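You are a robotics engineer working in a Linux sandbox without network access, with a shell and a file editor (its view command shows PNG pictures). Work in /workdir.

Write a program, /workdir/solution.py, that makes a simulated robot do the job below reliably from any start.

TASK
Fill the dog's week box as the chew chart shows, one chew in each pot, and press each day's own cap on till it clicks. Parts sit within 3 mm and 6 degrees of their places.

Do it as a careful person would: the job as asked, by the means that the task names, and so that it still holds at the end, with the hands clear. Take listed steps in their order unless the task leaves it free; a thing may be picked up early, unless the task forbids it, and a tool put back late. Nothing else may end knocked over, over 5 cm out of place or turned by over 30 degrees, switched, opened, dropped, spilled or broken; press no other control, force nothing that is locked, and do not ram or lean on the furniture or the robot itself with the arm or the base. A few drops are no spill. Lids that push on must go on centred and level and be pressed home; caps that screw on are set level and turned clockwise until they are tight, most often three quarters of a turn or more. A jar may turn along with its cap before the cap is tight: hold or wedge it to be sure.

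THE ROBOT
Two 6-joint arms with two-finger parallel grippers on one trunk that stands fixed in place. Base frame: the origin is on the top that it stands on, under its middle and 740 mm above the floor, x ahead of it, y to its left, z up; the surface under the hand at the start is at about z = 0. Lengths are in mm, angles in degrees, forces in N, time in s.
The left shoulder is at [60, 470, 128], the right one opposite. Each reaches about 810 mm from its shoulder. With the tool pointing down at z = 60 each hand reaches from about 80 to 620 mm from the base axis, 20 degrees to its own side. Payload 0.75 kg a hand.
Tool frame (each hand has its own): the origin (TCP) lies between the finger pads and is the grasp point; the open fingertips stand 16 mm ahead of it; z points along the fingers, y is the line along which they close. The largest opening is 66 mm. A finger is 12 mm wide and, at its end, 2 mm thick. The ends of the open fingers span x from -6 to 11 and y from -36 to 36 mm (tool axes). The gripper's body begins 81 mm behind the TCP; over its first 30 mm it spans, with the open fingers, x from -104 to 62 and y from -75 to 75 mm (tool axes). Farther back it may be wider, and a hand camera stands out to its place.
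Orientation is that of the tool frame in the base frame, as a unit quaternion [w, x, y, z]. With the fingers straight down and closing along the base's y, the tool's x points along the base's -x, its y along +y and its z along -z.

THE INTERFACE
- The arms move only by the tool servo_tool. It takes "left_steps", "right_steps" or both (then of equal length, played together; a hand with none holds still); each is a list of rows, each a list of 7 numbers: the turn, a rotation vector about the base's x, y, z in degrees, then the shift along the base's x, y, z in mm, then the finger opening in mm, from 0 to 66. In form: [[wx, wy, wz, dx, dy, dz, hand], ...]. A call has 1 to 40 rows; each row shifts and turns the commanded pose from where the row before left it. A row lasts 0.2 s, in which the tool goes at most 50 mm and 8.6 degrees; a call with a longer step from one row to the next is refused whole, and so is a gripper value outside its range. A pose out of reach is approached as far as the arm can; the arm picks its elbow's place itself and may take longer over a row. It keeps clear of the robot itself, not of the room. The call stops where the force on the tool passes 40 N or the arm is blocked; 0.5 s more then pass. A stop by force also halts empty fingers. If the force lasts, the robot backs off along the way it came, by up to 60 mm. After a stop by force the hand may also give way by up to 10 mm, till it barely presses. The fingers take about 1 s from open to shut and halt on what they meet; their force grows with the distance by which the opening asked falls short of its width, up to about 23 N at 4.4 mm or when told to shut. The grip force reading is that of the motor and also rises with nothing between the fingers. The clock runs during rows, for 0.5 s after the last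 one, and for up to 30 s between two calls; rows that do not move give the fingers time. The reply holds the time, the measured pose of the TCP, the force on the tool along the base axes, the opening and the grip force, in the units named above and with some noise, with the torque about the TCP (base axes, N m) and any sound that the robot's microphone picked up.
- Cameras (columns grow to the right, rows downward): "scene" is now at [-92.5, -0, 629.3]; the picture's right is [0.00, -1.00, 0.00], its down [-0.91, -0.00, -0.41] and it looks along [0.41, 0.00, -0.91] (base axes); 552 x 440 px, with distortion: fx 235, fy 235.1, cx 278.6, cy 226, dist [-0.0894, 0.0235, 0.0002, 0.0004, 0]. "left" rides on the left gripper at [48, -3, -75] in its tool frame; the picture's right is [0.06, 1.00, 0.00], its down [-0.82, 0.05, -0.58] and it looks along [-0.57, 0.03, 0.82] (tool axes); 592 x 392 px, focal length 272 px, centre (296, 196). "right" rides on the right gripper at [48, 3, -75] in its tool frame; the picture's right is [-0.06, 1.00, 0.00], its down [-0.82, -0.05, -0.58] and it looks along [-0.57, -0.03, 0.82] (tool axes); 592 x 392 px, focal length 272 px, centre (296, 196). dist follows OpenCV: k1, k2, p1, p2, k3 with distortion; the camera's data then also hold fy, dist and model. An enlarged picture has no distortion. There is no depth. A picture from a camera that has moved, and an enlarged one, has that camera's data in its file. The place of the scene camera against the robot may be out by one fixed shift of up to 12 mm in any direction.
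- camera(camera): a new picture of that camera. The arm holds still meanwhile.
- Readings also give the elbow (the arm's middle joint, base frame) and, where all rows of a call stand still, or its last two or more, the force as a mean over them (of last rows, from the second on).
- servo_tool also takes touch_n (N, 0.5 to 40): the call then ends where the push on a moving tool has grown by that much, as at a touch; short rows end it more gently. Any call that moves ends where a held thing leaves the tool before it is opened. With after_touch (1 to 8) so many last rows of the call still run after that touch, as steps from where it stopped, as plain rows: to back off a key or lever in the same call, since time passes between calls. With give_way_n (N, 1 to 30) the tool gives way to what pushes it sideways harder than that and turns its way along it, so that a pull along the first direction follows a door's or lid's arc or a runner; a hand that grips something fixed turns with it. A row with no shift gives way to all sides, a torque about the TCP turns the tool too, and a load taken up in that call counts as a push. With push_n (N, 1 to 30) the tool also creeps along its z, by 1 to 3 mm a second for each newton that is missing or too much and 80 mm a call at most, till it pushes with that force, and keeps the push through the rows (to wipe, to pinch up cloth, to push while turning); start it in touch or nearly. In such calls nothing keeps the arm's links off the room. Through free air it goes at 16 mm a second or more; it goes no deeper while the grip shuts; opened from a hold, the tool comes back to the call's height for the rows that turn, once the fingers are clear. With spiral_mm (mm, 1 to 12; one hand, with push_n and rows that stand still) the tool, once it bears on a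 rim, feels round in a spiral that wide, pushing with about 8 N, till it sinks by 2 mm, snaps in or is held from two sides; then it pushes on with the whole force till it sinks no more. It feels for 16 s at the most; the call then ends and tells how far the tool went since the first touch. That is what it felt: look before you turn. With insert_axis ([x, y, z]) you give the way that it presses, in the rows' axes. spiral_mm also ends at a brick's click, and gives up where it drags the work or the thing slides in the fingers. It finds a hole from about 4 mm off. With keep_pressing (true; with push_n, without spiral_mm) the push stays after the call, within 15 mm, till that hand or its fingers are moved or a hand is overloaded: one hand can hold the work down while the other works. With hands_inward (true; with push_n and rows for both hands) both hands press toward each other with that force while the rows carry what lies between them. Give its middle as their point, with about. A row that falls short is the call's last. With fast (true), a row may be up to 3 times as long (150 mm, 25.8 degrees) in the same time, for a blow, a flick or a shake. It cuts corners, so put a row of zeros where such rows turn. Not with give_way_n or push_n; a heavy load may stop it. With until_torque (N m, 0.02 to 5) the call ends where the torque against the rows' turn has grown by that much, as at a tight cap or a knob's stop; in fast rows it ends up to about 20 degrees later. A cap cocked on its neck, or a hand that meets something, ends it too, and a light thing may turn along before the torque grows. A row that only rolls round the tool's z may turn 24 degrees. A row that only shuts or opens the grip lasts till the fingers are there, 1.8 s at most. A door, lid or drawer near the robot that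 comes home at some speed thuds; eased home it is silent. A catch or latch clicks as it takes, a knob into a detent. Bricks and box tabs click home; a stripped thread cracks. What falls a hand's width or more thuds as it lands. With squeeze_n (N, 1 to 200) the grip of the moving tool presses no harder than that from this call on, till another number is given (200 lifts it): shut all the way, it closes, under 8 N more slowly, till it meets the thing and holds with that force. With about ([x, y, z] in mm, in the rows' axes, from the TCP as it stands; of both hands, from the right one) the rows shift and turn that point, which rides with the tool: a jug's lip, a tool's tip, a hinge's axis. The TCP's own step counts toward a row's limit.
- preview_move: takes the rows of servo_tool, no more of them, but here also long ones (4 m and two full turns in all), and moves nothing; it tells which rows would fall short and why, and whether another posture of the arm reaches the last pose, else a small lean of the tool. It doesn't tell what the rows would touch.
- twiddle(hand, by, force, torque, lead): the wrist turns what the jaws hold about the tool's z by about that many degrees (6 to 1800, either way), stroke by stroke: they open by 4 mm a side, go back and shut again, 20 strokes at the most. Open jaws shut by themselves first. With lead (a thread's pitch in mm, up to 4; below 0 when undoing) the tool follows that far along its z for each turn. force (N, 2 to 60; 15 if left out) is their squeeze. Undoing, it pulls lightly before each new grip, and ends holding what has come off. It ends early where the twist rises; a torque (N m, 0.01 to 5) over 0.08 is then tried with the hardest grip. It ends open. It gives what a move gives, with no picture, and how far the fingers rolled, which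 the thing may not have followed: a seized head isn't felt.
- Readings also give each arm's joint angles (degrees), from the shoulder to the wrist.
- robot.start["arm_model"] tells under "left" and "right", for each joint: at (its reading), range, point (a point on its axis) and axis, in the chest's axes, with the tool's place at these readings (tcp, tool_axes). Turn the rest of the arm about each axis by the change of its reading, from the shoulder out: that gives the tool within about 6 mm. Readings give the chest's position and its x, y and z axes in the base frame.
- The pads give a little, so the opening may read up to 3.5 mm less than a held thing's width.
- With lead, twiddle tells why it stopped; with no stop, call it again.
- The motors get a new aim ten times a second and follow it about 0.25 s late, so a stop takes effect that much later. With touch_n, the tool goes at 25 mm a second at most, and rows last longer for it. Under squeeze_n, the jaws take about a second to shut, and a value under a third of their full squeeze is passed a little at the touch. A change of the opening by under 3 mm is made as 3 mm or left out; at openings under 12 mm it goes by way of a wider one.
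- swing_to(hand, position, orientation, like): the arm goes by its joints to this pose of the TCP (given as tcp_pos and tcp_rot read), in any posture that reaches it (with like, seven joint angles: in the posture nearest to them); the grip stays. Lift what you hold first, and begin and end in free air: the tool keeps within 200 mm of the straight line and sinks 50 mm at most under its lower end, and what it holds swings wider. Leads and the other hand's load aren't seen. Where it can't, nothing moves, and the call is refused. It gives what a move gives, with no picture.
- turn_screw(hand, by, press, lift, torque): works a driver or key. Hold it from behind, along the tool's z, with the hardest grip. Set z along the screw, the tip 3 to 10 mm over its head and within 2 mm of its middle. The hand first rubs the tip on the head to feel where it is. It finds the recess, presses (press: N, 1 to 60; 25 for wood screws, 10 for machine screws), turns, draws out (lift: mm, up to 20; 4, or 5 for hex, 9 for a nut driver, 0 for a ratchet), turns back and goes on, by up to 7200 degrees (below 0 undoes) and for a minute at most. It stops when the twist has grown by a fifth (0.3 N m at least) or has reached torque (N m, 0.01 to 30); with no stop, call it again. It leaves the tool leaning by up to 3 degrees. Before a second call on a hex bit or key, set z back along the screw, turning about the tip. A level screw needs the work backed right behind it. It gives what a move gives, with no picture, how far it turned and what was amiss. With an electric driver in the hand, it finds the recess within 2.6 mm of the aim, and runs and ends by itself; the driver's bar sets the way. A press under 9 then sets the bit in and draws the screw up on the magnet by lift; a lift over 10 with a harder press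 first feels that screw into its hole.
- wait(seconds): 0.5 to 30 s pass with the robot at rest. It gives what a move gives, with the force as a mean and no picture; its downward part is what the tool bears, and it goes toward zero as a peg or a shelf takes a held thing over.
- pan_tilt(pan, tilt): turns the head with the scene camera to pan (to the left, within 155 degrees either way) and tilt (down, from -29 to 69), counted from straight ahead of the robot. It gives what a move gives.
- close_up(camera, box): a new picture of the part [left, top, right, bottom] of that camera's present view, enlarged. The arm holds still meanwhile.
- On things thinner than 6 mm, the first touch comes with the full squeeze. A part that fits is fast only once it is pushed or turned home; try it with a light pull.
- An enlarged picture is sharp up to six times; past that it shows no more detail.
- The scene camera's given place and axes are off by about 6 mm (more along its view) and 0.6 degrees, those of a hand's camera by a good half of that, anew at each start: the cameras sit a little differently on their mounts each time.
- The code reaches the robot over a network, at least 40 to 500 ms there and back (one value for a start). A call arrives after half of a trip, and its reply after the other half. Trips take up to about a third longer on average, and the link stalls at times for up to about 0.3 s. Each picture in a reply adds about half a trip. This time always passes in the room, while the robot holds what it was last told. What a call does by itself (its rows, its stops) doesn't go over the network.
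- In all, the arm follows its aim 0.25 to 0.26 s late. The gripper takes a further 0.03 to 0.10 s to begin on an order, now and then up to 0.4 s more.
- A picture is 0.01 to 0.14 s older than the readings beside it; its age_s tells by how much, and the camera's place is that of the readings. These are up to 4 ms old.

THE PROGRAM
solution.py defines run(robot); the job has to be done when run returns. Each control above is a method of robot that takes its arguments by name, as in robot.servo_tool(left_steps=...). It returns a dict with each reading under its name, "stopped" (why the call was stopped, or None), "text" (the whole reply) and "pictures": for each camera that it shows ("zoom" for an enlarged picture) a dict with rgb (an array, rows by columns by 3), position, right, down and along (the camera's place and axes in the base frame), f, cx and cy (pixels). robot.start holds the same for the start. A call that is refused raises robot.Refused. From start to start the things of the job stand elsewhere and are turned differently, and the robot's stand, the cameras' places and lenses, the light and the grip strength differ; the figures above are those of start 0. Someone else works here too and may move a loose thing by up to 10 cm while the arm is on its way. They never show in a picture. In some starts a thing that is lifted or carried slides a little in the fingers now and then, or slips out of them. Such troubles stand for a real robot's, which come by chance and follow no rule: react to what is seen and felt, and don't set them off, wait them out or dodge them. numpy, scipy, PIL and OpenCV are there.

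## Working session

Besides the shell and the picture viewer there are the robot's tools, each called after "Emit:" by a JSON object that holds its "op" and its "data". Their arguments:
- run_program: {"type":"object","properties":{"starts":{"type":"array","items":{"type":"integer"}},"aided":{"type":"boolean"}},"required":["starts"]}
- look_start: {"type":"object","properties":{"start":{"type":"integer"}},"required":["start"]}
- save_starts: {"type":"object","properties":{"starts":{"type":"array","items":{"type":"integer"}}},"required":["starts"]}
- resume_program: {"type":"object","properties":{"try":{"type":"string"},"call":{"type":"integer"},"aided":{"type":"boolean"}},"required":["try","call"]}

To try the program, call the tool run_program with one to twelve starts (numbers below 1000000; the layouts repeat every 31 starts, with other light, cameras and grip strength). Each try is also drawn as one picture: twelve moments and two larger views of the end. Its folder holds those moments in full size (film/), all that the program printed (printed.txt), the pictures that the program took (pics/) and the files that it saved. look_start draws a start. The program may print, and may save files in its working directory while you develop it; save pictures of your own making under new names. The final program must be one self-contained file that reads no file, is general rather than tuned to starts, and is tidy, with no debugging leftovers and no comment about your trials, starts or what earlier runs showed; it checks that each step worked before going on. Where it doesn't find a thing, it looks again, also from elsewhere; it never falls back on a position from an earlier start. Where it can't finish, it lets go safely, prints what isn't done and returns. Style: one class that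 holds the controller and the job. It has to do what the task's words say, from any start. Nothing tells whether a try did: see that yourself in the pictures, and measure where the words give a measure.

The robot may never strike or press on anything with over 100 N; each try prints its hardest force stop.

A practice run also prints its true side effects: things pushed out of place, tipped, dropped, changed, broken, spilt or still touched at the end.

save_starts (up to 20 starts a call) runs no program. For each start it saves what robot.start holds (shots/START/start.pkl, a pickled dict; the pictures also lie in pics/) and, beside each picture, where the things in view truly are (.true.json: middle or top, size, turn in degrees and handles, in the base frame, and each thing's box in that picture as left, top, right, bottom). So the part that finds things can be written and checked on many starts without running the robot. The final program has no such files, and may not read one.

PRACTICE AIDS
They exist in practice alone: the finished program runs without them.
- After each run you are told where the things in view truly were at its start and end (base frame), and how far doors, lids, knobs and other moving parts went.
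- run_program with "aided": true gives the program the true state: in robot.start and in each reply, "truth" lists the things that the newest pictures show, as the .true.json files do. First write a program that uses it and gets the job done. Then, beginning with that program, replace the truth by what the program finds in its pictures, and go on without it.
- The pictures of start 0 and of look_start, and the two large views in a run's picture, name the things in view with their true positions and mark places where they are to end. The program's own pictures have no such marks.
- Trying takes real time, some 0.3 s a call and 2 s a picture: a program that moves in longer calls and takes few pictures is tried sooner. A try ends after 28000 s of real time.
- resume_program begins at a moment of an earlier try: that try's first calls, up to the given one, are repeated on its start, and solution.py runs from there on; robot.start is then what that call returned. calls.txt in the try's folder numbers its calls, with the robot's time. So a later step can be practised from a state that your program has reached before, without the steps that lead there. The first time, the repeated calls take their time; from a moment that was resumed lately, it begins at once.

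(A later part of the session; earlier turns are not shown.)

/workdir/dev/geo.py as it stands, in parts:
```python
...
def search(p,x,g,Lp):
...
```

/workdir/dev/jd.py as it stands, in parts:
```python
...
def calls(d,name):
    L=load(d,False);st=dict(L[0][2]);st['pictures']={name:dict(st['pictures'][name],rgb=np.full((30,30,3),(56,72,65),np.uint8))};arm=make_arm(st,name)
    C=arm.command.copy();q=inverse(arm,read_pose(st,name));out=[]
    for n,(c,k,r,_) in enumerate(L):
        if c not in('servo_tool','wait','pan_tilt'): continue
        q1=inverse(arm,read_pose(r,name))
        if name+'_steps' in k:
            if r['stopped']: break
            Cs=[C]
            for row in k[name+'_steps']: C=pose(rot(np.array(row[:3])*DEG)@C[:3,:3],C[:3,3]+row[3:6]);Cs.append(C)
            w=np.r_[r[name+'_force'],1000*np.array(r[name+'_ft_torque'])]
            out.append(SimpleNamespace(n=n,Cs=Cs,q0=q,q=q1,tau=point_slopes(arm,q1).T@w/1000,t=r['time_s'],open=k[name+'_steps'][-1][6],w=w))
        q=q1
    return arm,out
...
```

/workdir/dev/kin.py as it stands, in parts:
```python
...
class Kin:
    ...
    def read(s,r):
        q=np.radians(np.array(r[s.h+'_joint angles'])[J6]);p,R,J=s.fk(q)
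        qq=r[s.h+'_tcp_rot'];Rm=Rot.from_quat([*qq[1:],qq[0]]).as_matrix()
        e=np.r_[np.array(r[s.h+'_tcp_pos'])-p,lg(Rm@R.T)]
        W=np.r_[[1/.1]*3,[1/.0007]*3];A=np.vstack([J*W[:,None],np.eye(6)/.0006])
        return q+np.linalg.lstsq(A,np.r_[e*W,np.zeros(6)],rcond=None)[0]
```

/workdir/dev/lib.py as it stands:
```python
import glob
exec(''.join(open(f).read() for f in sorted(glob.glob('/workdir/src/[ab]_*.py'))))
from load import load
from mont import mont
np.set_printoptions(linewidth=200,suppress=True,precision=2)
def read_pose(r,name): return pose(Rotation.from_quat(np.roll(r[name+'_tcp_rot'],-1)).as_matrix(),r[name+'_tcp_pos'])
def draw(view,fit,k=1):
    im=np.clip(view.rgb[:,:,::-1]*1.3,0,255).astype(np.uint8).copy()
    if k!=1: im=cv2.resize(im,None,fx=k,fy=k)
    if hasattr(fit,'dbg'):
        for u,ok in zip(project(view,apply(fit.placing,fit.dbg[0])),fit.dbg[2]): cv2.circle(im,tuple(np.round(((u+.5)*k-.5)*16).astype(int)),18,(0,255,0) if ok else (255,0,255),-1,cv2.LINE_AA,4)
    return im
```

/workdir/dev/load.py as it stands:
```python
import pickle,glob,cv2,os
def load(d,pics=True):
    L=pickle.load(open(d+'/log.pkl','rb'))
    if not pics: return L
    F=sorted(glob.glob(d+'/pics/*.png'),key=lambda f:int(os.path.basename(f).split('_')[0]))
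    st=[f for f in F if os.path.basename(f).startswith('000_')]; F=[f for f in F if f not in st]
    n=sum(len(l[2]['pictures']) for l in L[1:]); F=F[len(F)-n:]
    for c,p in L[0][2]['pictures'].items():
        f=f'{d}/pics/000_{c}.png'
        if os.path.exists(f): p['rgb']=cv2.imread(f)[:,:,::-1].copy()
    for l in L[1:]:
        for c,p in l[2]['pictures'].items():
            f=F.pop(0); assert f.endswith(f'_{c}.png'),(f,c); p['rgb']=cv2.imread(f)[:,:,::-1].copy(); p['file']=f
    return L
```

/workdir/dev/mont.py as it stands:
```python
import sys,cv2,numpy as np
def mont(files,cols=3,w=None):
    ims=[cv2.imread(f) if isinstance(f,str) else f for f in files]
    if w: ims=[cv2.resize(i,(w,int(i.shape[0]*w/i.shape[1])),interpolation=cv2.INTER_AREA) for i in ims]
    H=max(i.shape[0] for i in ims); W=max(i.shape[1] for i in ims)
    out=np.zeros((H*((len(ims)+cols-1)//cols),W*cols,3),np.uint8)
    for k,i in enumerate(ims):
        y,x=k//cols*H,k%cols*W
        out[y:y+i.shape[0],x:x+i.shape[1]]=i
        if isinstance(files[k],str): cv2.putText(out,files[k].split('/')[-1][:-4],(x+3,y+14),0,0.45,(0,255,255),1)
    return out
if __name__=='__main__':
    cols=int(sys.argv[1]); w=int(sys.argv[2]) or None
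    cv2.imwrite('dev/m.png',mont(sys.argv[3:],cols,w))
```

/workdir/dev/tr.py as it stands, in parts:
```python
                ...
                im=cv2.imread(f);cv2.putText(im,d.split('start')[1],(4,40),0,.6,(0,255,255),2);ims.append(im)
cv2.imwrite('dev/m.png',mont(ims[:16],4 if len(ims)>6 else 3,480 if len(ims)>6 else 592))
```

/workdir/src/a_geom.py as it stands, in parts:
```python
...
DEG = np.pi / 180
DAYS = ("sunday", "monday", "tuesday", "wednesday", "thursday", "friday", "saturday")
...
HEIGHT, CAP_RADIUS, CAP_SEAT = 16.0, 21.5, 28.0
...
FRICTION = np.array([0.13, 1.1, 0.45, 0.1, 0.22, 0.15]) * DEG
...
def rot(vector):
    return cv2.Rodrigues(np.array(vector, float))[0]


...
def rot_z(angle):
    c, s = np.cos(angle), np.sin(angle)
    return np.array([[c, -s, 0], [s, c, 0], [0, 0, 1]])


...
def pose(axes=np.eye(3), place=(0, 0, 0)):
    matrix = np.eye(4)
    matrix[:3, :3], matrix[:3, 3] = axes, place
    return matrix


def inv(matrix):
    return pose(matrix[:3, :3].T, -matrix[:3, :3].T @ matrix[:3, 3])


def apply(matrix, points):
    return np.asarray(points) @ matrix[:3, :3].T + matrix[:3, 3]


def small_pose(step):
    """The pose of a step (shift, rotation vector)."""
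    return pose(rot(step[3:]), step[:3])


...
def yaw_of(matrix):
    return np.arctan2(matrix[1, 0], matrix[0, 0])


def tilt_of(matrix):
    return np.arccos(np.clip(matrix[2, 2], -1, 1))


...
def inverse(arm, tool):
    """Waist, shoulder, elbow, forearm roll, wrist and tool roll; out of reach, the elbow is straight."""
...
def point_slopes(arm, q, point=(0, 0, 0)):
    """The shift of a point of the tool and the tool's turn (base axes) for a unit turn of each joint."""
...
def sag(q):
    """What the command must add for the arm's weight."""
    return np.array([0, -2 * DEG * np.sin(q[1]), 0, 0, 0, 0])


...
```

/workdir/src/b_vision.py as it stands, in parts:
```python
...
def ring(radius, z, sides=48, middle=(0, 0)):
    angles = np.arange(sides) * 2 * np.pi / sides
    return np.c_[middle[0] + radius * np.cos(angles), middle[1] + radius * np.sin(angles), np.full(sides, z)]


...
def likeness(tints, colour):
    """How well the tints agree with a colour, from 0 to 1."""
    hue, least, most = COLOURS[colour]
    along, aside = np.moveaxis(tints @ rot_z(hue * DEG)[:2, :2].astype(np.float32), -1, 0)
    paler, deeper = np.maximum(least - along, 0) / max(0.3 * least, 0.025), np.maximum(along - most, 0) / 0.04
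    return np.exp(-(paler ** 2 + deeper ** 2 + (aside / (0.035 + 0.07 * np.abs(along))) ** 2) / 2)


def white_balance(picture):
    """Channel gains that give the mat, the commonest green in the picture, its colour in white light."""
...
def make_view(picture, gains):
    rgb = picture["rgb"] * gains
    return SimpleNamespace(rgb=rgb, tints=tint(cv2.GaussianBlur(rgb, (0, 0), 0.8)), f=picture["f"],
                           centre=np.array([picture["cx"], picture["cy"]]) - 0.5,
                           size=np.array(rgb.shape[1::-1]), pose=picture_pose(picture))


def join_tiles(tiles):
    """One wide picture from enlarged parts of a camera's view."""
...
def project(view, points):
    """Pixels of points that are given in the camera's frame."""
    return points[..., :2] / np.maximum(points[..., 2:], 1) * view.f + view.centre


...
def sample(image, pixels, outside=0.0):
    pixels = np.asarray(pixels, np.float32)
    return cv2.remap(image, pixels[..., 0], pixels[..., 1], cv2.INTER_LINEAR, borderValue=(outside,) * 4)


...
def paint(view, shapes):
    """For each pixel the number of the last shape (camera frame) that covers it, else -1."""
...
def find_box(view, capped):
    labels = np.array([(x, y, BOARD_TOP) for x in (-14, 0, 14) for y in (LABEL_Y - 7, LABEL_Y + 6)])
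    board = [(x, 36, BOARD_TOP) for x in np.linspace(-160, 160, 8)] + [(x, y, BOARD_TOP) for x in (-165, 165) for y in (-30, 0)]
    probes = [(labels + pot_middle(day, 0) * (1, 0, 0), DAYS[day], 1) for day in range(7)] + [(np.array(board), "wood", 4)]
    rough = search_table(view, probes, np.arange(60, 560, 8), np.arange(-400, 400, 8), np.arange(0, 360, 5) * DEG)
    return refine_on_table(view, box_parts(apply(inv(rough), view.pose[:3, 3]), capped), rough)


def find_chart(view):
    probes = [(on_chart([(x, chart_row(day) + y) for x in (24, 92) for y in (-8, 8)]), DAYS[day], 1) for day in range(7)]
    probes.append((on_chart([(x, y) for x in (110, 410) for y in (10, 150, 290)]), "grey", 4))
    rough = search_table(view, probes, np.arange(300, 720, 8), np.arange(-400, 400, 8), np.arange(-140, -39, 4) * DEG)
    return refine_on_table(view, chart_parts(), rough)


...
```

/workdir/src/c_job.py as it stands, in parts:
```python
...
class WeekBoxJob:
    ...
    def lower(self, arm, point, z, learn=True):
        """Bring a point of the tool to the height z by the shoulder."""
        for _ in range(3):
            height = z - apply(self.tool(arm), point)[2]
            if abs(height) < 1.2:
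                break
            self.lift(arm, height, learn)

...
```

```bash
cd /workdir && cat > dev/crop.py <<'E'
# crop.py run call... : enlarged crops round the fingertips of the hand pictures of these calls
import sys
from lib import *
L=load(sys.argv[1]);ims=[]
for n in map(int,sys.argv[2:]):
    p=list(L[n][2]['pictures'].values())[0];im=(255*np.clip(p['rgb'][:,:,::-1]/230,0,1)**.7).astype(np.uint8)
    im=cv2.resize(im[70:270,176:416],None,fx=2.5,fy=2.5,interpolation=cv2.INTER_CUBIC);cv2.putText(im,str(n),(4,18),0,.6,(0,255,255),2);ims.append(im)
cv2.imwrite('dev/m.png',mont(ims,3,600))
E
python3 dev/crop.py runs/011_start1 348 356 394 416 424 485
```

```text
(no output)
```

View /workdir/dev/m.png

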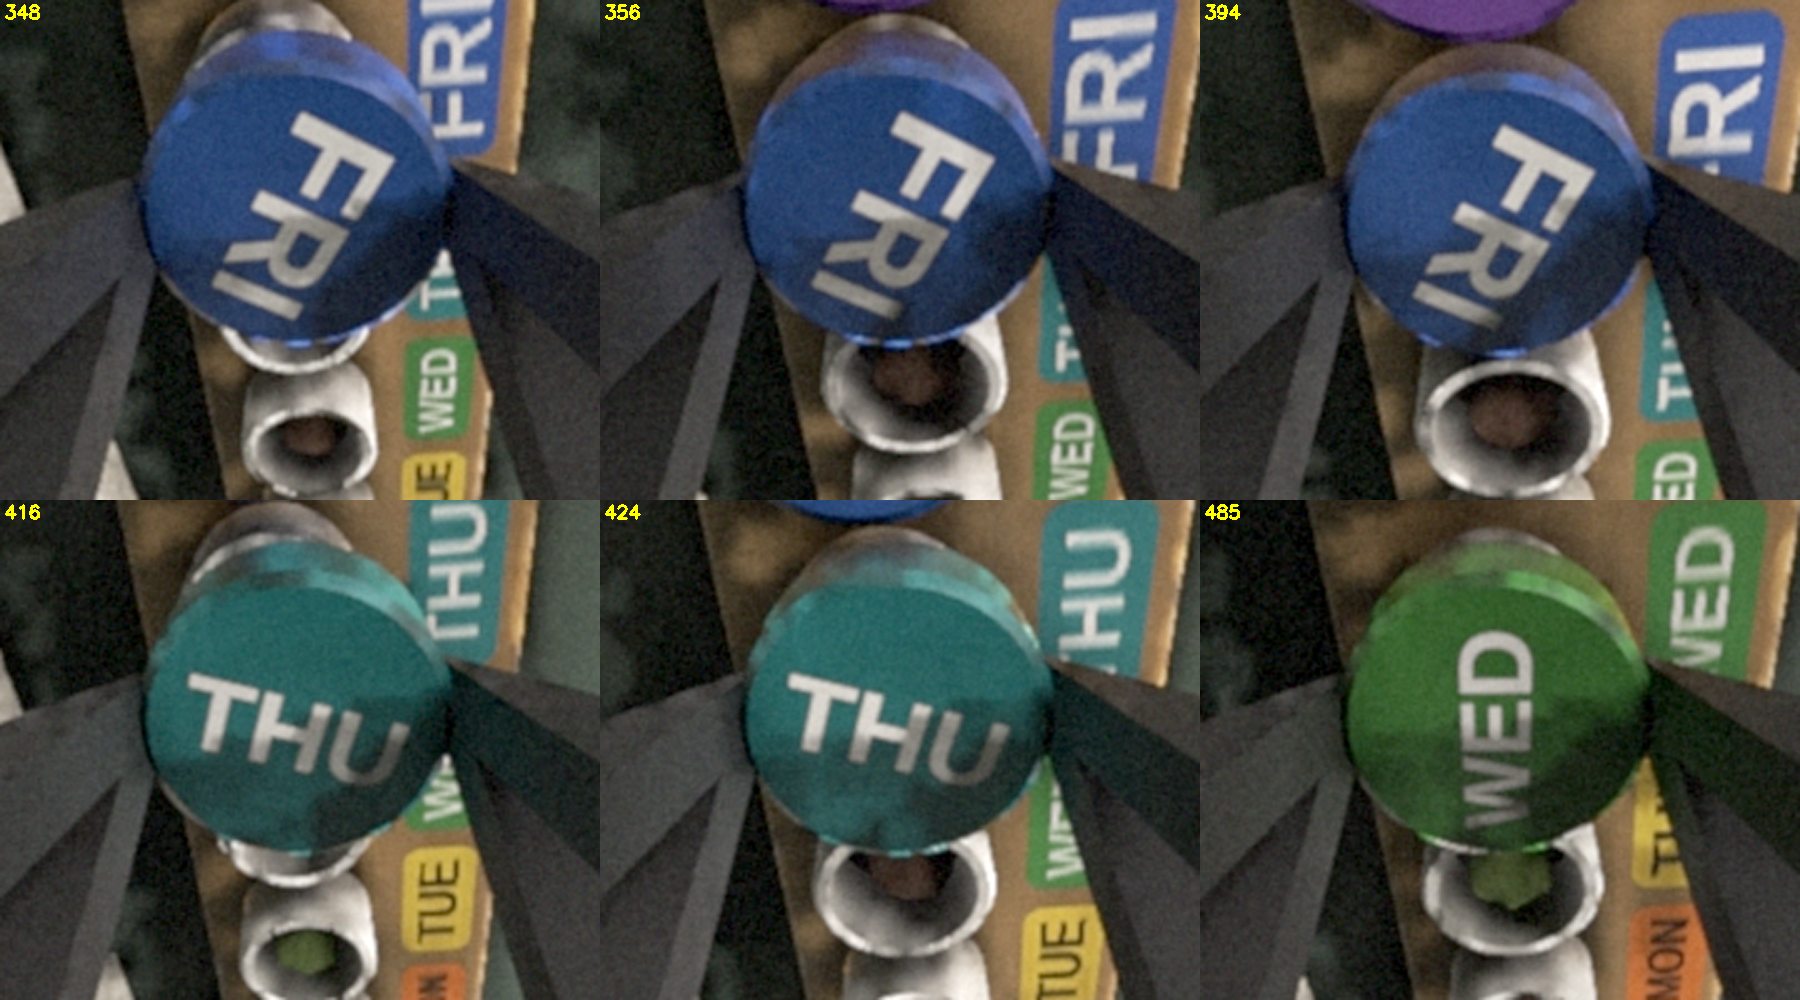

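```bash
cd /workdir && grep END runs/011_start*/dev.txt; python3 - <<'E'
import sys;sys.path.insert(0,'dev')
from lib import *
import pickle
L=load('runs/011_start1',False)
for t in L[356][2]['truth']:
    if 'fri' in t['name'].lower() or 'box' in t['name']: print(t)
F=pickle.load(open('runs/011_start1/fits.pkl','rb'))
print([(f[0],f[2]) for f in F if 346<=f[0]<=358])
print(list(L[356][2]['pictures'].values())[0])
E
ls runs/009_start19 | head -20; ls runs/008_start0 | head
```

```text
runs/011_start0/dev.txt:[746] END calls 747 real 1148.96 sim 1127.3
runs/011_start1/dev.txt:[966] END calls 967 real 1730.65 sim 1953.4
{'name': 'week box', 'centre': [300.0, -6.0, 18.0], 'size': [340.0, 85.0, 36.0], 'yaw': -93.0, 'tilt': 0, 'foot_top_z': [0.0, 36.0]}
{'name': 'friday cap', 'centre': [308.0, -98.0, 45.0], 'size': [43.0, 43.0, 16.0], 'yaw': 56.0, 'tilt': 0, 'foot_top_z': [37.0, 54.0]}
[(348, 'friday'), (348, 'friday'), (348, 'wood'), (350, 'friday'), (350, 'friday'), (350, 'wood'), (352, 'friday'), (352, 'friday'), (352, 'wood'), (354, 'friday'), (354, 'friday'), (354, 'wood'), (356, 'friday'), (356, 'friday'), (356, 'wood'), (358, 'friday'), (358, 'friday')]
{'position': array([ 311.6, -145. ,  133.8]), 'right': array([-1.  ,  0.03, -0.  ]), 'down': array([0.02, 0.84, 0.55]), 'along': array([ 0.02,  0.55, -0.84]), 'f': 272.1, 'cx': 296.0, 'cy': 196.0, 'age_s': 0.026}
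calls.txt
dev.txt
film
film.png
fit_0008_0001.jpg
fit_0010_0002.jpg
fit_0012_0003.jpg
fit_0014_0004.jpg
fit_0020_0005.jpg
fit_0022_0006.jpg
fit_0023_0007.jpg
fit_0025_0008.jpg
fit_0027_0009.jpg
fit_0029_0010.jpg
fit_0033_0011.jpg
fit_0037_0012.jpg
fit_0039_0013.jpg
fit_0045_0014.jpg
fit_0047_0015.jpg
fit_0048_0016.jpg
calls.txt
dev.txt
film
film.png
fit_0008_0001.jpg
fit_0010_0002.jpg
fit_0012_0003.jpg
fit_0014_0004.jpg
fit_0015_0005.jpg
fit_0024_0006.jpg
```

```bash
cd /workdir && cat > dev/t_cap.py <<'E'
# held-cap fits against the truth: dataset from logged runs
import sys,pickle
from lib import *
def dataset(d):
    L=load(d);F=pickle.load(open(d+'/fits.pkl','rb'));out=[];gains={a:white_balance(L[0][2]['pictures'][a]) for a in('left','right')}
    by={}
    for f in F: by.setdefault(f[0],[]).append(f)
    hold=0;last=None
    for n,fs in sorted(by.items()):
        caps=[f for f in fs if f[2] in DAYS]
        if not caps or L[n][0]!='camera': last=None if L[n][0]!='camera' else last;continue
        arm=L[n][1]['camera'];r=next(l[2] for l in L[n::-1] if arm+'_gripper_width' in l[2])
        if not 36<r[arm+'_gripper_width']<47: last=None;continue
        if last is None: hold+=1;first=caps[0][3][1]
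        last=n;view=make_view(L[n][2]['pictures'][arm],gains[arm]);box=[f for f in fs if f[2]=='wood' and f[4].share>.5]
        T={t['name']:t for t in L[n][2].get('truth',[])};true=None
        if box and 'week box' in T and caps[0][2]+' cap' in T:
            b=T['week box'];true=apply(inv(pose(rot_z(b['yaw']*DEG),[*b['centre'][:2],0])),T[caps[0][2]+' cap']['centre'])
        view.covers=caps[0][3][3];view.tints=view.tints.astype(np.float32)
        out.append(SimpleNamespace(d=d,n=n,hold=hold,view=view,colour=caps[0][2],first=first,old=max((c[4] for c in caps),key=lambda f:f.share),box=box[-1][4].placing if box else None,true=true))
    return out
if __name__=='__main__':
    D=sum((dataset(d) for d in sys.argv[1:]),[]);pickle.dump(D,open('/tmp/caps.pkl','wb'));print(len(D),sum(o.true is not None for o in D))
E
python3 dev/t_cap.py runs/011_start0 runs/011_start1
cat > dev/t_cap2.py <<'E'
import sys,pickle,time
from lib import *
D=pickle.load(open('/tmp/caps.pkl','rb'))
def fit_cap(view, colour, expected, spread):
    rims = np.vstack([ring(CAP_RADIUS - 1.5, HEIGHT, 64), ring(CAP_RADIUS, HEIGHT - 1.5, 40), ring(CAP_RADIUS, 0, 40)])
    eye = inv(expected)[:3, 3]
    pixels = project(view, apply(expected, rims))
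    along = project(view, apply(expected, rims @ rot_z(0.01).T)) - pixels
    facing = (rims[:, :2] * (eye - rims)[:, :2]).sum(1) > 0
    covered = sample(cv2.dilate(paint(view, view.covers), np.ones((7, 7))).astype(np.float32), pixels[None], 1)[0] > -1
    keep = (facing | (rims[:, 2] > 0)) & ~covered
    rims, (down, right) = rims[keep] - (0, 0, HEIGHT), (along[keep] * (-1, 1) / np.linalg.norm(along[keep], axis=1)[:, None]).T
    rows, columns = np.gradient(cv2.GaussianBlur(view.rgb, (0, 0), 0.8), axis=(0, 1))
    energy = np.dstack([(first * second).sum(2) for first, second in ((columns, columns), (columns, rows), (rows, rows))])
    energy = energy / (energy[..., :1] + energy[..., 2:] + C0) 
    face = likeness(view.tints, colour).astype(np.float32)
    top, inner = expected @ pose(place=(0, 0, HEIGHT)), ring(18, 0, 24)
    random, middle, doubt = np.random.default_rng(0), np.zeros(6), np.diag(spread ** 2)
    for blur in (3, 3, 2, 2, 1.2, 1.2, 0.6, 0.6, 0.3, 0.3):
        steps = random.multivariate_normal(middle, doubt, 500)
        points = np.vstack([rims, inner]) @ Rotation.from_rotvec(steps[:, 3:]).as_matrix().transpose(0, 2, 1) + steps[:, None, :3]
        pixels = project(view, apply(top, points))
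        edges = (sample(cv2.GaussianBlur(energy, (0, 0), blur), pixels[:, :len(rims)]) * np.c_[right ** 2, 2 * right * down, down ** 2]).sum(2).mean(1)
        within = sample(face, pixels[:, len(rims):]).mean(1)
        best = np.argsort(edges + W0 * within - P0 * np.log1p((steps / spread*PS) ** 2).sum(1))[-50:]
        middle, doubt = steps[best].mean(0), 1.5*np.cov(steps[best].T)
    return SimpleNamespace(placing=top @ small_pose(middle) @ pose(place=(0, 0, -HEIGHT)), edges=edges[best].mean(), share=within[best].mean())
C0,W0,P0,PS=[float(x) for x in sys.argv[1:5]]
def err(o,p,z=8): return (inv(o.box)[:3,:3].T@np.eye(3)).T@np.zeros(3)+o.box[:3,:3]@(apply(inv(o.box)@p,(0,0,z))-o.true)@o.first[:3,:3]
t=time.time()
for o in D: o.new=fit_cap(o.view,o.colour,o.first,np.r_[2.5,2.5,2,3*DEG,3*DEG,1e-3])
print('time',(time.time()-t)/len(D))
def frame(o):  # cap-like axes with x toward the camera
    e=inv(o.first)[:3,3];return o.first[:3,:3]@rot_z(np.arctan2(e[1],e[0]))
for d in sorted({o.d for o in D}):
  for name,get in(('prior',lambda o:o.first),('old',lambda o:o.old.placing),('new',lambda o:o.new.placing)):
    E=np.array([(apply(get(o),(0,0,8))-apply(o.box,o.true))@frame(o) for o in D if o.true is not None and o.d==d])
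    S=[]
    for h in {o.hold for o in D if o.d==d}:
        P=np.array([np.r_[get(o)[:3,3]@frame(o),(get(o)[:3,2]@frame(o))[:2]/DEG] for o in D if o.d==d and o.hold==h]);S+=list(P-np.median(P,0))
    print(d[5:],name,'mean',E.mean(0),'sd',E.std(0),'max',np.abs(E).max(0),'scatter',np.std(S,0))
print('edges',np.percentile([o.new.edges for o in D],[0,10,50,100]),'share',np.percentile([o.new.share for o in D],[0,10,50,100]))
ims=[]
for o in D[::len(D)//12][:12]:
    im=(255*np.clip(o.view.rgb[:,:,::-1]/230,0,1)**.7).astype(np.uint8);im=cv2.resize(im,None,fx=2.2,fy=2.2,interpolation=cv2.INTER_CUBIC)
    for u in project(o.view,apply(o.new.placing,np.vstack([ring(20,16,24),ring(21.5,0,24)]))): cv2.circle(im,tuple(np.round(((u+.5)*2.2-.5)*16).astype(int)),20,(0,255,255),-1,cv2.LINE_AA,4)
    c=(project(o.view,apply(o.new.placing,(0,0,10)))*2.2).astype(int);ims.append(im[c[1]-190:c[1]+190,c[0]-190:c[0]+190])
cv2.imwrite('dev/m.png',mont(ims,4,380))
E
python3 dev/t_cap2.py 60 .3 .004 2
```

```text
199 170
time 0.07196605984290042
011_start0 prior mean [ 0.35 -0.86  0.62] sd [0.73 0.62 0.57] max [1.82 1.89 1.64] scatter [0. 0. 0. 0. 0.]
011_start0 old mean [ 0.39 -0.78  0.63] sd [0.49 0.55 0.54] max [1.3  1.8  1.69] scatter [0.06 0.03 0.1  0.15 0.16]
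011_start0 new mean [ 0.34 -0.77  0.64] sd [0.5  0.57 0.63] max [1.34 1.89 1.97] scatter [0.08 0.08 0.12 0.23 0.23]
011_start1 prior mean [ 0.64 -0.42  1.09] sd [0.55 1.03 0.57] max [1.91 2.43 2.17] scatter [0. 0. 0. 0. 0.]
011_start1 old mean [ 0.13 -0.37  0.62] sd [0.66 0.91 1.12] max [4.36 2.07 5.43] scatter [0.9  0.18 0.94 0.67 0.39]
011_start1 new mean [ 0.24 -0.36  0.89] sd [0.39 0.9  0.65] max [1.07 2.25 2.42] scatter [0.1  0.12 0.38 0.55 0.35]
edges [0.54 0.61 0.81 0.89] share [0.86 0.91 0.94 1.  ]
```

View /workdir/dev/m.png

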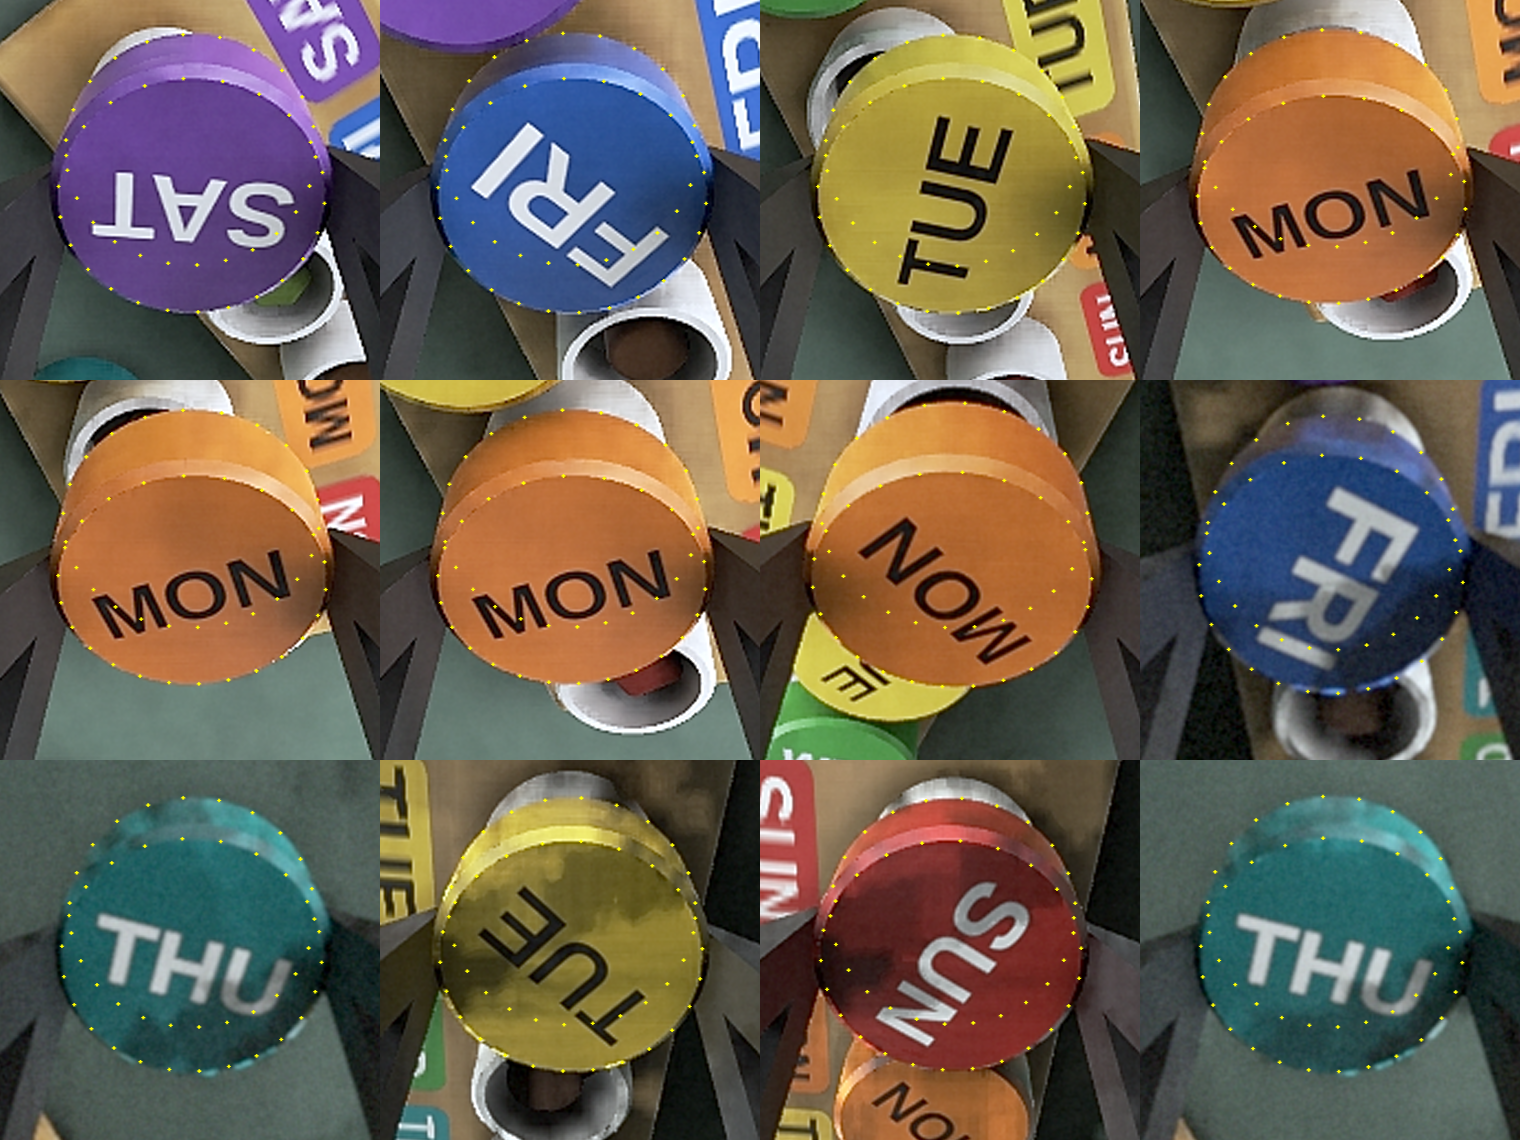

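```bash
cd /workdir && cat > dev/t_cap3.py <<'E'
import sys,pickle,time
from lib import *
D=pickle.load(open('/tmp/caps.pkl','rb'))[::3]
src=open('dev/t_cap2.py').read();src=src[src.index('def fit_cap'):src.index('C0,W0')]
def trial(name,src,C,sp):
    g=dict(globals());g.update(zip(('C0','W0','P0','PS'),C));exec(src,g);f=g['fit_cap'];R=np.random.default_rng(1);E=[];S=[];t=time.time()
    for o in D:
        e=inv(o.first)[:3,3];A=pose(rot_z(np.arctan2(e[1],e[0])));ref=f(o.view,o.colour,o.first@A,np.r_[2.5,2.5,2,3*DEG,3*DEG,1e-3]).placing
        d=R.uniform(-1,1,6)*[6,.7,4,0,8*DEG,0];r=f(o.view,o.colour,ref@pose(place=(0,0,9))@small_pose(d)@pose(place=(0,0,-9)),sp);x=inv(ref)@r.placing;E.append([*x[:3,3],tilt_of(x)/DEG]);S.append(r.edges)
    E=np.abs(E);bad=np.hypot(E[:,0],E[:,1])>1;print(name,C,'bad',bad.sum(),'of',len(D),'p50',np.median(E,0),'p90',np.percentile(E,90,0),'edges bad',np.round(np.array(S)[bad],2)[:8],'t %.2f'%((time.time()-t)/len(D)/2))
sp=np.r_[4,2,3,3*DEG,5*DEG,1e-3]
trial('base',src,(60,.3,.004,2),sp)
trial('base',src,(60,.6,.004,2),sp)
trial('base',src,(150,.3,.003,2),sp)
s2=src.replace('(3, 3, 2, 2, 1.2, 1.2, 0.6, 0.6, 0.3, 0.3)','(4,3, 2, 2, 1.4, 1.4,1,1, 0.6, 0.6, 0.3, 0.3)').replace('500','800')
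trial('more',s2,(60,.3,.004,2),sp)
trial('more',s2.replace('1.5*np.cov','2*np.cov'),(100,.4,.003,2),sp)
trial('more',s2.replace('1.5*np.cov','2*np.cov').replace('[-50:]','[-30:]'),(100,.4,.003,2),sp)
E
python3 dev/t_cap3.py
```

```text
base (60, 0.3, 0.004, 2) bad 0 of 67 p50 [0.05 0.03 0.09 0.15] p90 [0.15 0.1  0.22 0.46] edges bad [] t 0.07
base (60, 0.6, 0.004, 2) bad 0 of 67 p50 [0.04 0.03 0.08 0.15] p90 [0.15 0.1  0.25 0.68] edges bad [] t 0.07
base (150, 0.3, 0.003, 2) bad 0 of 67 p50 [0.03 0.02 0.05 0.13] p90 [0.12 0.12 0.24 0.48] edges bad [] t 0.07
more (60, 0.3, 0.004, 2) bad 0 of 67 p50 [0.06 0.03 0.1  0.17] p90 [0.14 0.09 0.26 0.48] edges bad [] t 0.12
more (100, 0.4, 0.003, 2) bad 0 of 67 p50 [0.04 0.02 0.07 0.14] p90 [0.11 0.12 0.22 0.64] edges bad [] t 0.12
more (100, 0.4, 0.003, 2) bad 0 of 67 p50 [0.04 0.02 0.07 0.15] p90 [0.12 0.1  0.28 0.47] edges bad [] t 0.12
```

```bash
cd /workdir && cat > dev/t_b2.py <<'E'
import sys,time
from lib import *
import re
for d in sys.argv[1:]:
    L=load(d);ns=[n for n in range(5,len(L)) if all(l[0]=='close_up' and l[1]['camera']=='scene' for l in L[n-5:n+1]) and L[n][1]['box'][:2]==[312,200]]
    caps={int(l[1:].split(']')[0]):eval(re.search(r'capped (\[.*?\])',l)[1]) for l in open(d+'/dev.txt') if 'SURVEY' in l}
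    for n in ns[7:22:2]:
        t=time.time();p=join_tiles([l[2]['pictures']['zoom'] for l in L[n-5:n+1]]);view=make_view(p,white_balance(p));t1=time.time()
        S=[];f0=fit_outline
        def fit_outline(*a,**k):
            f=f0(*a,**k);S.append((f.share,(view.pose@a[2])[:2,3],yaw_of(view.pose@a[2])/DEG));return f
        b=find_box(view,caps.get(n,range(7)));fit_outline=f0;t2=time.time();find_chart(view)
        print(n,caps.get(n),S,None if b is None else b[:2,3],'t %.1f %.1f %.1f'%(t1-t,t2-t1,time.time()-t2))
    im=np.clip(view.rgb[:,:,::-1],0,255).astype(np.uint8);cv2.imwrite('dev/m.png',im);break
E
python3 dev/t_b2.py runs/011_start0
```

```text
202 [] [] [155.52 -20.78] t 0.2 1.6 0.6
280 [6] [] [155.57 -20.38] t 0.2 1.5 0.4
363 [4, 5, 6] [] [155.66 -20.33] t 0.2 1.5 0.5
461 [2, 3, 4, 5, 6] [] [155.47 -20.82] t 0.2 1.6 0.5
607 [2, 3, 4, 5, 6] [] [155.48 -20.83] t 0.2 1.7 0.5
698 None [] None t 0.2 1.7 0.6
710 None [] None t 0.2 1.7 0.5
722 None [] None t 0.2 1.8 0.6
```

View /workdir/dev/m.png

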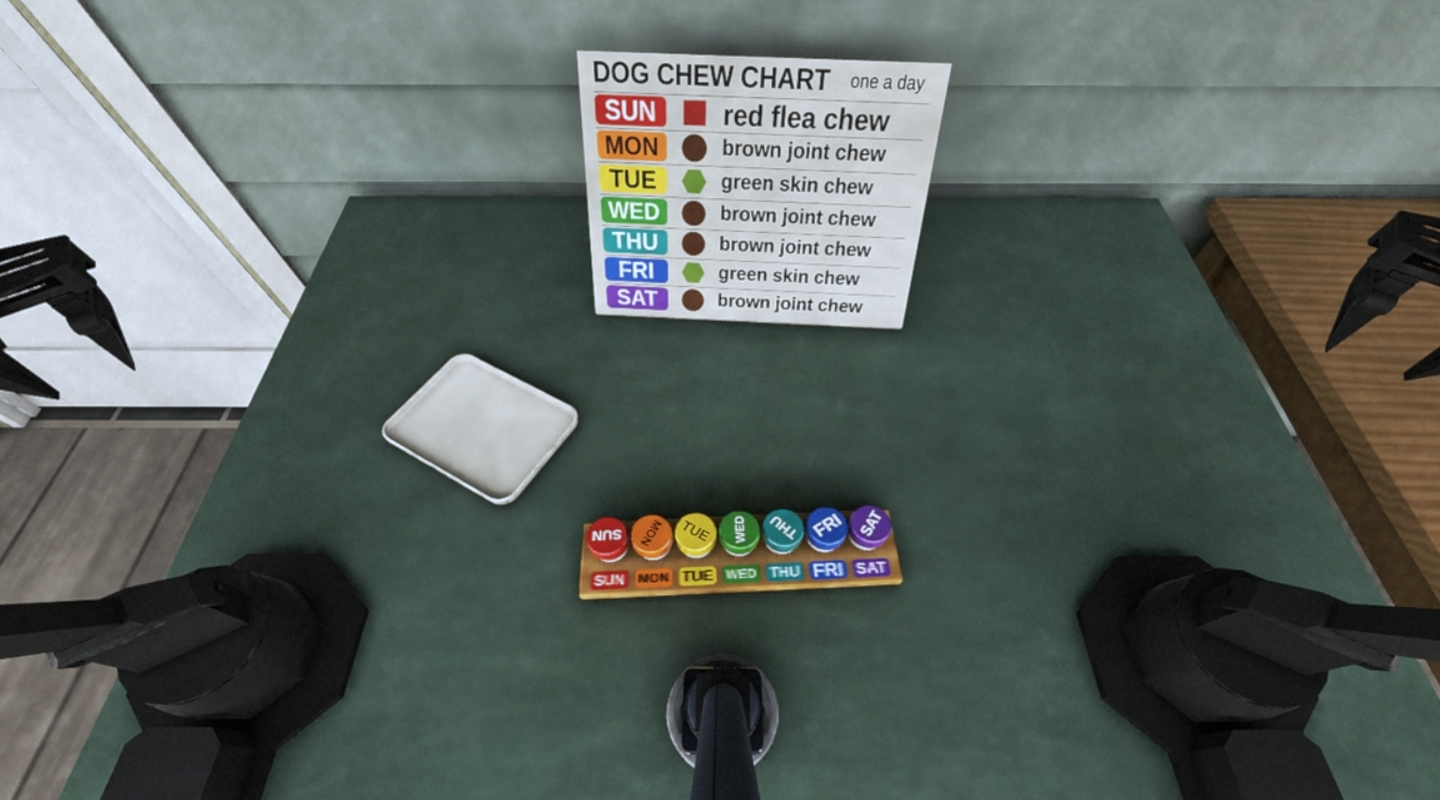

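```bash
cd /workdir && cat > dev/t_kf.py <<'E'
from jd import *
S=[]
for d in ('runs/011_start0','runs/011_start1'):
    for name in ('left','right'):
        arm,O=calls(d,name);R=[]
        for o in O:
            if len(o.Cs)<8: continue
            a,b=inverse(arm,o.Cs[-2]),inverse(arm,o.Cs[-1]);way=np.round((a-b)/FRICTION)
            if np.abs(way).max()!=1 or np.abs(o.w[2])>14: continue
            R.append((o.Cs[-2],way,o.q0,o.q,o.tau))
        S.append((arm,R))
print([len(R) for _,R in S])
def run(pq,pt,doubt,unin,show=False):
    E=[];U=[]
    for arm,R in S:
        x=np.zeros(12);P=np.diag(np.r_[3,3,6,np.full(3,.2*DEG),np.full(6,.4*DEG)]**2)
        for i,(C,way,q0,q,tau) in enumerate(R):
            aim=inverse(arm,pose(rot(x[3:6])@C[:3,:3],C[:3,3]+x[:3]));tr=np.abs(q-q0).sum()
            P=P+np.diag(np.r_[np.zeros(6),(pq*DEG)**2+(pt*tr)**2+np.zeros(6)])
            moved=(way==0)&(np.abs(q-q0)>.08*DEG);w=np.where(moved&unin,np.sign(q-q0),way)
            r=aim-(q+sag(q)+x[6:]+w*FRICTION);dd=np.where(way,doubt*DEG,np.where(w,1.5*doubt*DEG,2*FRICTION+DEG))
            if i>6: E.append(np.where((way!=0)&(np.abs(q-q0)>.05*DEG),r/DEG,np.nan));U.append(np.where(moved,(aim-(q+sag(q)+x[6:]+np.sign(q-q0)*FRICTION))/DEG,np.nan))
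            H=np.c_[-np.linalg.inv(point_slopes(arm,aim)),np.eye(6)];K=P@H.T@np.linalg.inv(H@P@H.T+np.diag(dd**2));x=x+K@r;P=P-K@H@P
    E=np.array(E);U=np.array(U);print(pq,pt,doubt,unin,'rms',np.sqrt(np.nanmean(E**2,0)).round(3),'uninvited n',np.isfinite(U).sum(0),'rms',np.sqrt(np.nanmean(U**2,0)))
np.set_printoptions(precision=3)
d0=.08+.1*FRICTION/DEG;d1=np.array([.08,.2,.25,.1,.18,.1])
run(.03,.006,d0,False);run(.03,.006,d0,True);run(.03,.003,d1,False);run(.03,.003,d1,True);run(.02,.001,d1,True);run(.01,.0003,d1,True);run(.05,.001,d1,True)
E
python3 dev/t_kf.py 2>&1 | grep -v Warn; python3 dev/jd.py | head -16
```

```text
[110, 216, 177, 295]
0.03 0.006 [0.093 0.19  0.125 0.09  0.102 0.095] False rms [0.203 0.316 0.36  0.24  0.291 0.303] uninvited n [ 73  14 144 162 160 197] rms [0.272 1.193 0.625 0.26  0.413 0.366]
0.03 0.006 [0.093 0.19  0.125 0.09  0.102 0.095] True rms [0.219 0.311 0.384 0.25  0.303 0.31 ] uninvited n [ 73  14 144 162 160 197] rms [0.239 1.167 0.592 0.24  0.399 0.342]
0.03 0.003 [0.08 0.2  0.25 0.1  0.18 0.1 ] False rms [0.179 0.301 0.362 0.227 0.269 0.28 ] uninvited n [ 73  14 144 162 160 197] rms [0.268 1.195 0.61  0.256 0.41  0.362]
0.03 0.003 [0.08 0.2  0.25 0.1  0.18 0.1 ] True rms [0.186 0.301 0.367 0.229 0.277 0.284] uninvited n [ 73  14 144 162 160 197] rms [0.236 1.169 0.58  0.239 0.398 0.339]
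0.02 0.001 [0.08 0.2  0.25 0.1  0.18 0.1 ] True rms [0.164 0.294 0.346 0.195 0.25  0.265] uninvited n [ 73  14 144 162 160 197] rms [0.232 1.175 0.58  0.236 0.4   0.34 ]
0.01 0.0003 [0.08 0.2  0.25 0.1  0.18 0.1 ] True rms [0.149 0.298 0.339 0.178 0.248 0.256] uninvited n [ 73  14 144 162 160 197] rms [0.224 1.203 0.591 0.235 0.405 0.341]
0.05 0.001 [0.08 0.2  0.25 0.1  0.18 0.1 ] True rms [0.166 0.293 0.345 0.198 0.25  0.273] uninvited n [ 73  14 144 162 160 197] rms [0.23  1.181 0.579 0.237 0.396 0.338]
runs/011_start0 left 138 [-1.02  0.41  0.98 -0.22 -0.02  0.75]
  j 0 deg/Nm, gravity [-0.02 -0.05] res 0.125 sd of d 0.125 tau sd 0.28
  j 1 deg/Nm, gravity [-0.21 -0.49 -0.92 -0.04 -0.38] res 0.290 sd of d 0.504 tau sd 1.54
  j 2 deg/Nm, gravity [-0.07  0.07  0.16 -0.71 -0.95] res 0.205 sd of d 0.264 tau sd 1.80
  j 3 deg/Nm, gravity [-0.33  0.05] res 0.201 sd of d 0.204 tau sd 0.11
  j 4 deg/Nm, gravity [ 0.02 -0.31 -0.23  0.73  0.86] res 0.186 sd of d 0.204 tau sd 0.78
  j 5 deg/Nm, gravity [ 0.63 -0.83] res 0.309 sd of d 0.310 tau sd 0.03
runs/011_start0 right 267 [-0.82 -1.29 -1.07 -0.03  0.05 -0.15]
  j 0 deg/Nm, gravity [-0.03  0.18] res 0.123 sd of d 0.123 tau sd 0.27
  j 1 deg/Nm, gravity [-0.23  2.29 -0.76 -2.66  0.01] res 0.298 sd of d 0.737 tau sd 2.62
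  j 2 deg/Nm, gravity [-0.07 -1.03 -0.47  1.5  -1.33] res 0.239 sd of d 0.356 tau sd 2.59
  j 3 deg/Nm, gravity [ 0.01 -0.37] res 0.143 sd of d 0.143 tau sd 0.11
  j 4 deg/Nm, gravity [-0.11 -1.46  0.46  0.57  1.26] res 0.224 sd of d 0.356 tau sd 1.08
  j 5 deg/Nm, gravity [0.27 0.56] res 0.220 sd of d 0.220 tau sd 0.03
runs/011_start1 left 220 [ 0.55  0.2  -3.83 -0.07 -0.01  0.08]
  j 0 deg/Nm, gravity [-0.01 -0.04] res 0.126 sd of d 0.126 tau sd 0.28
```

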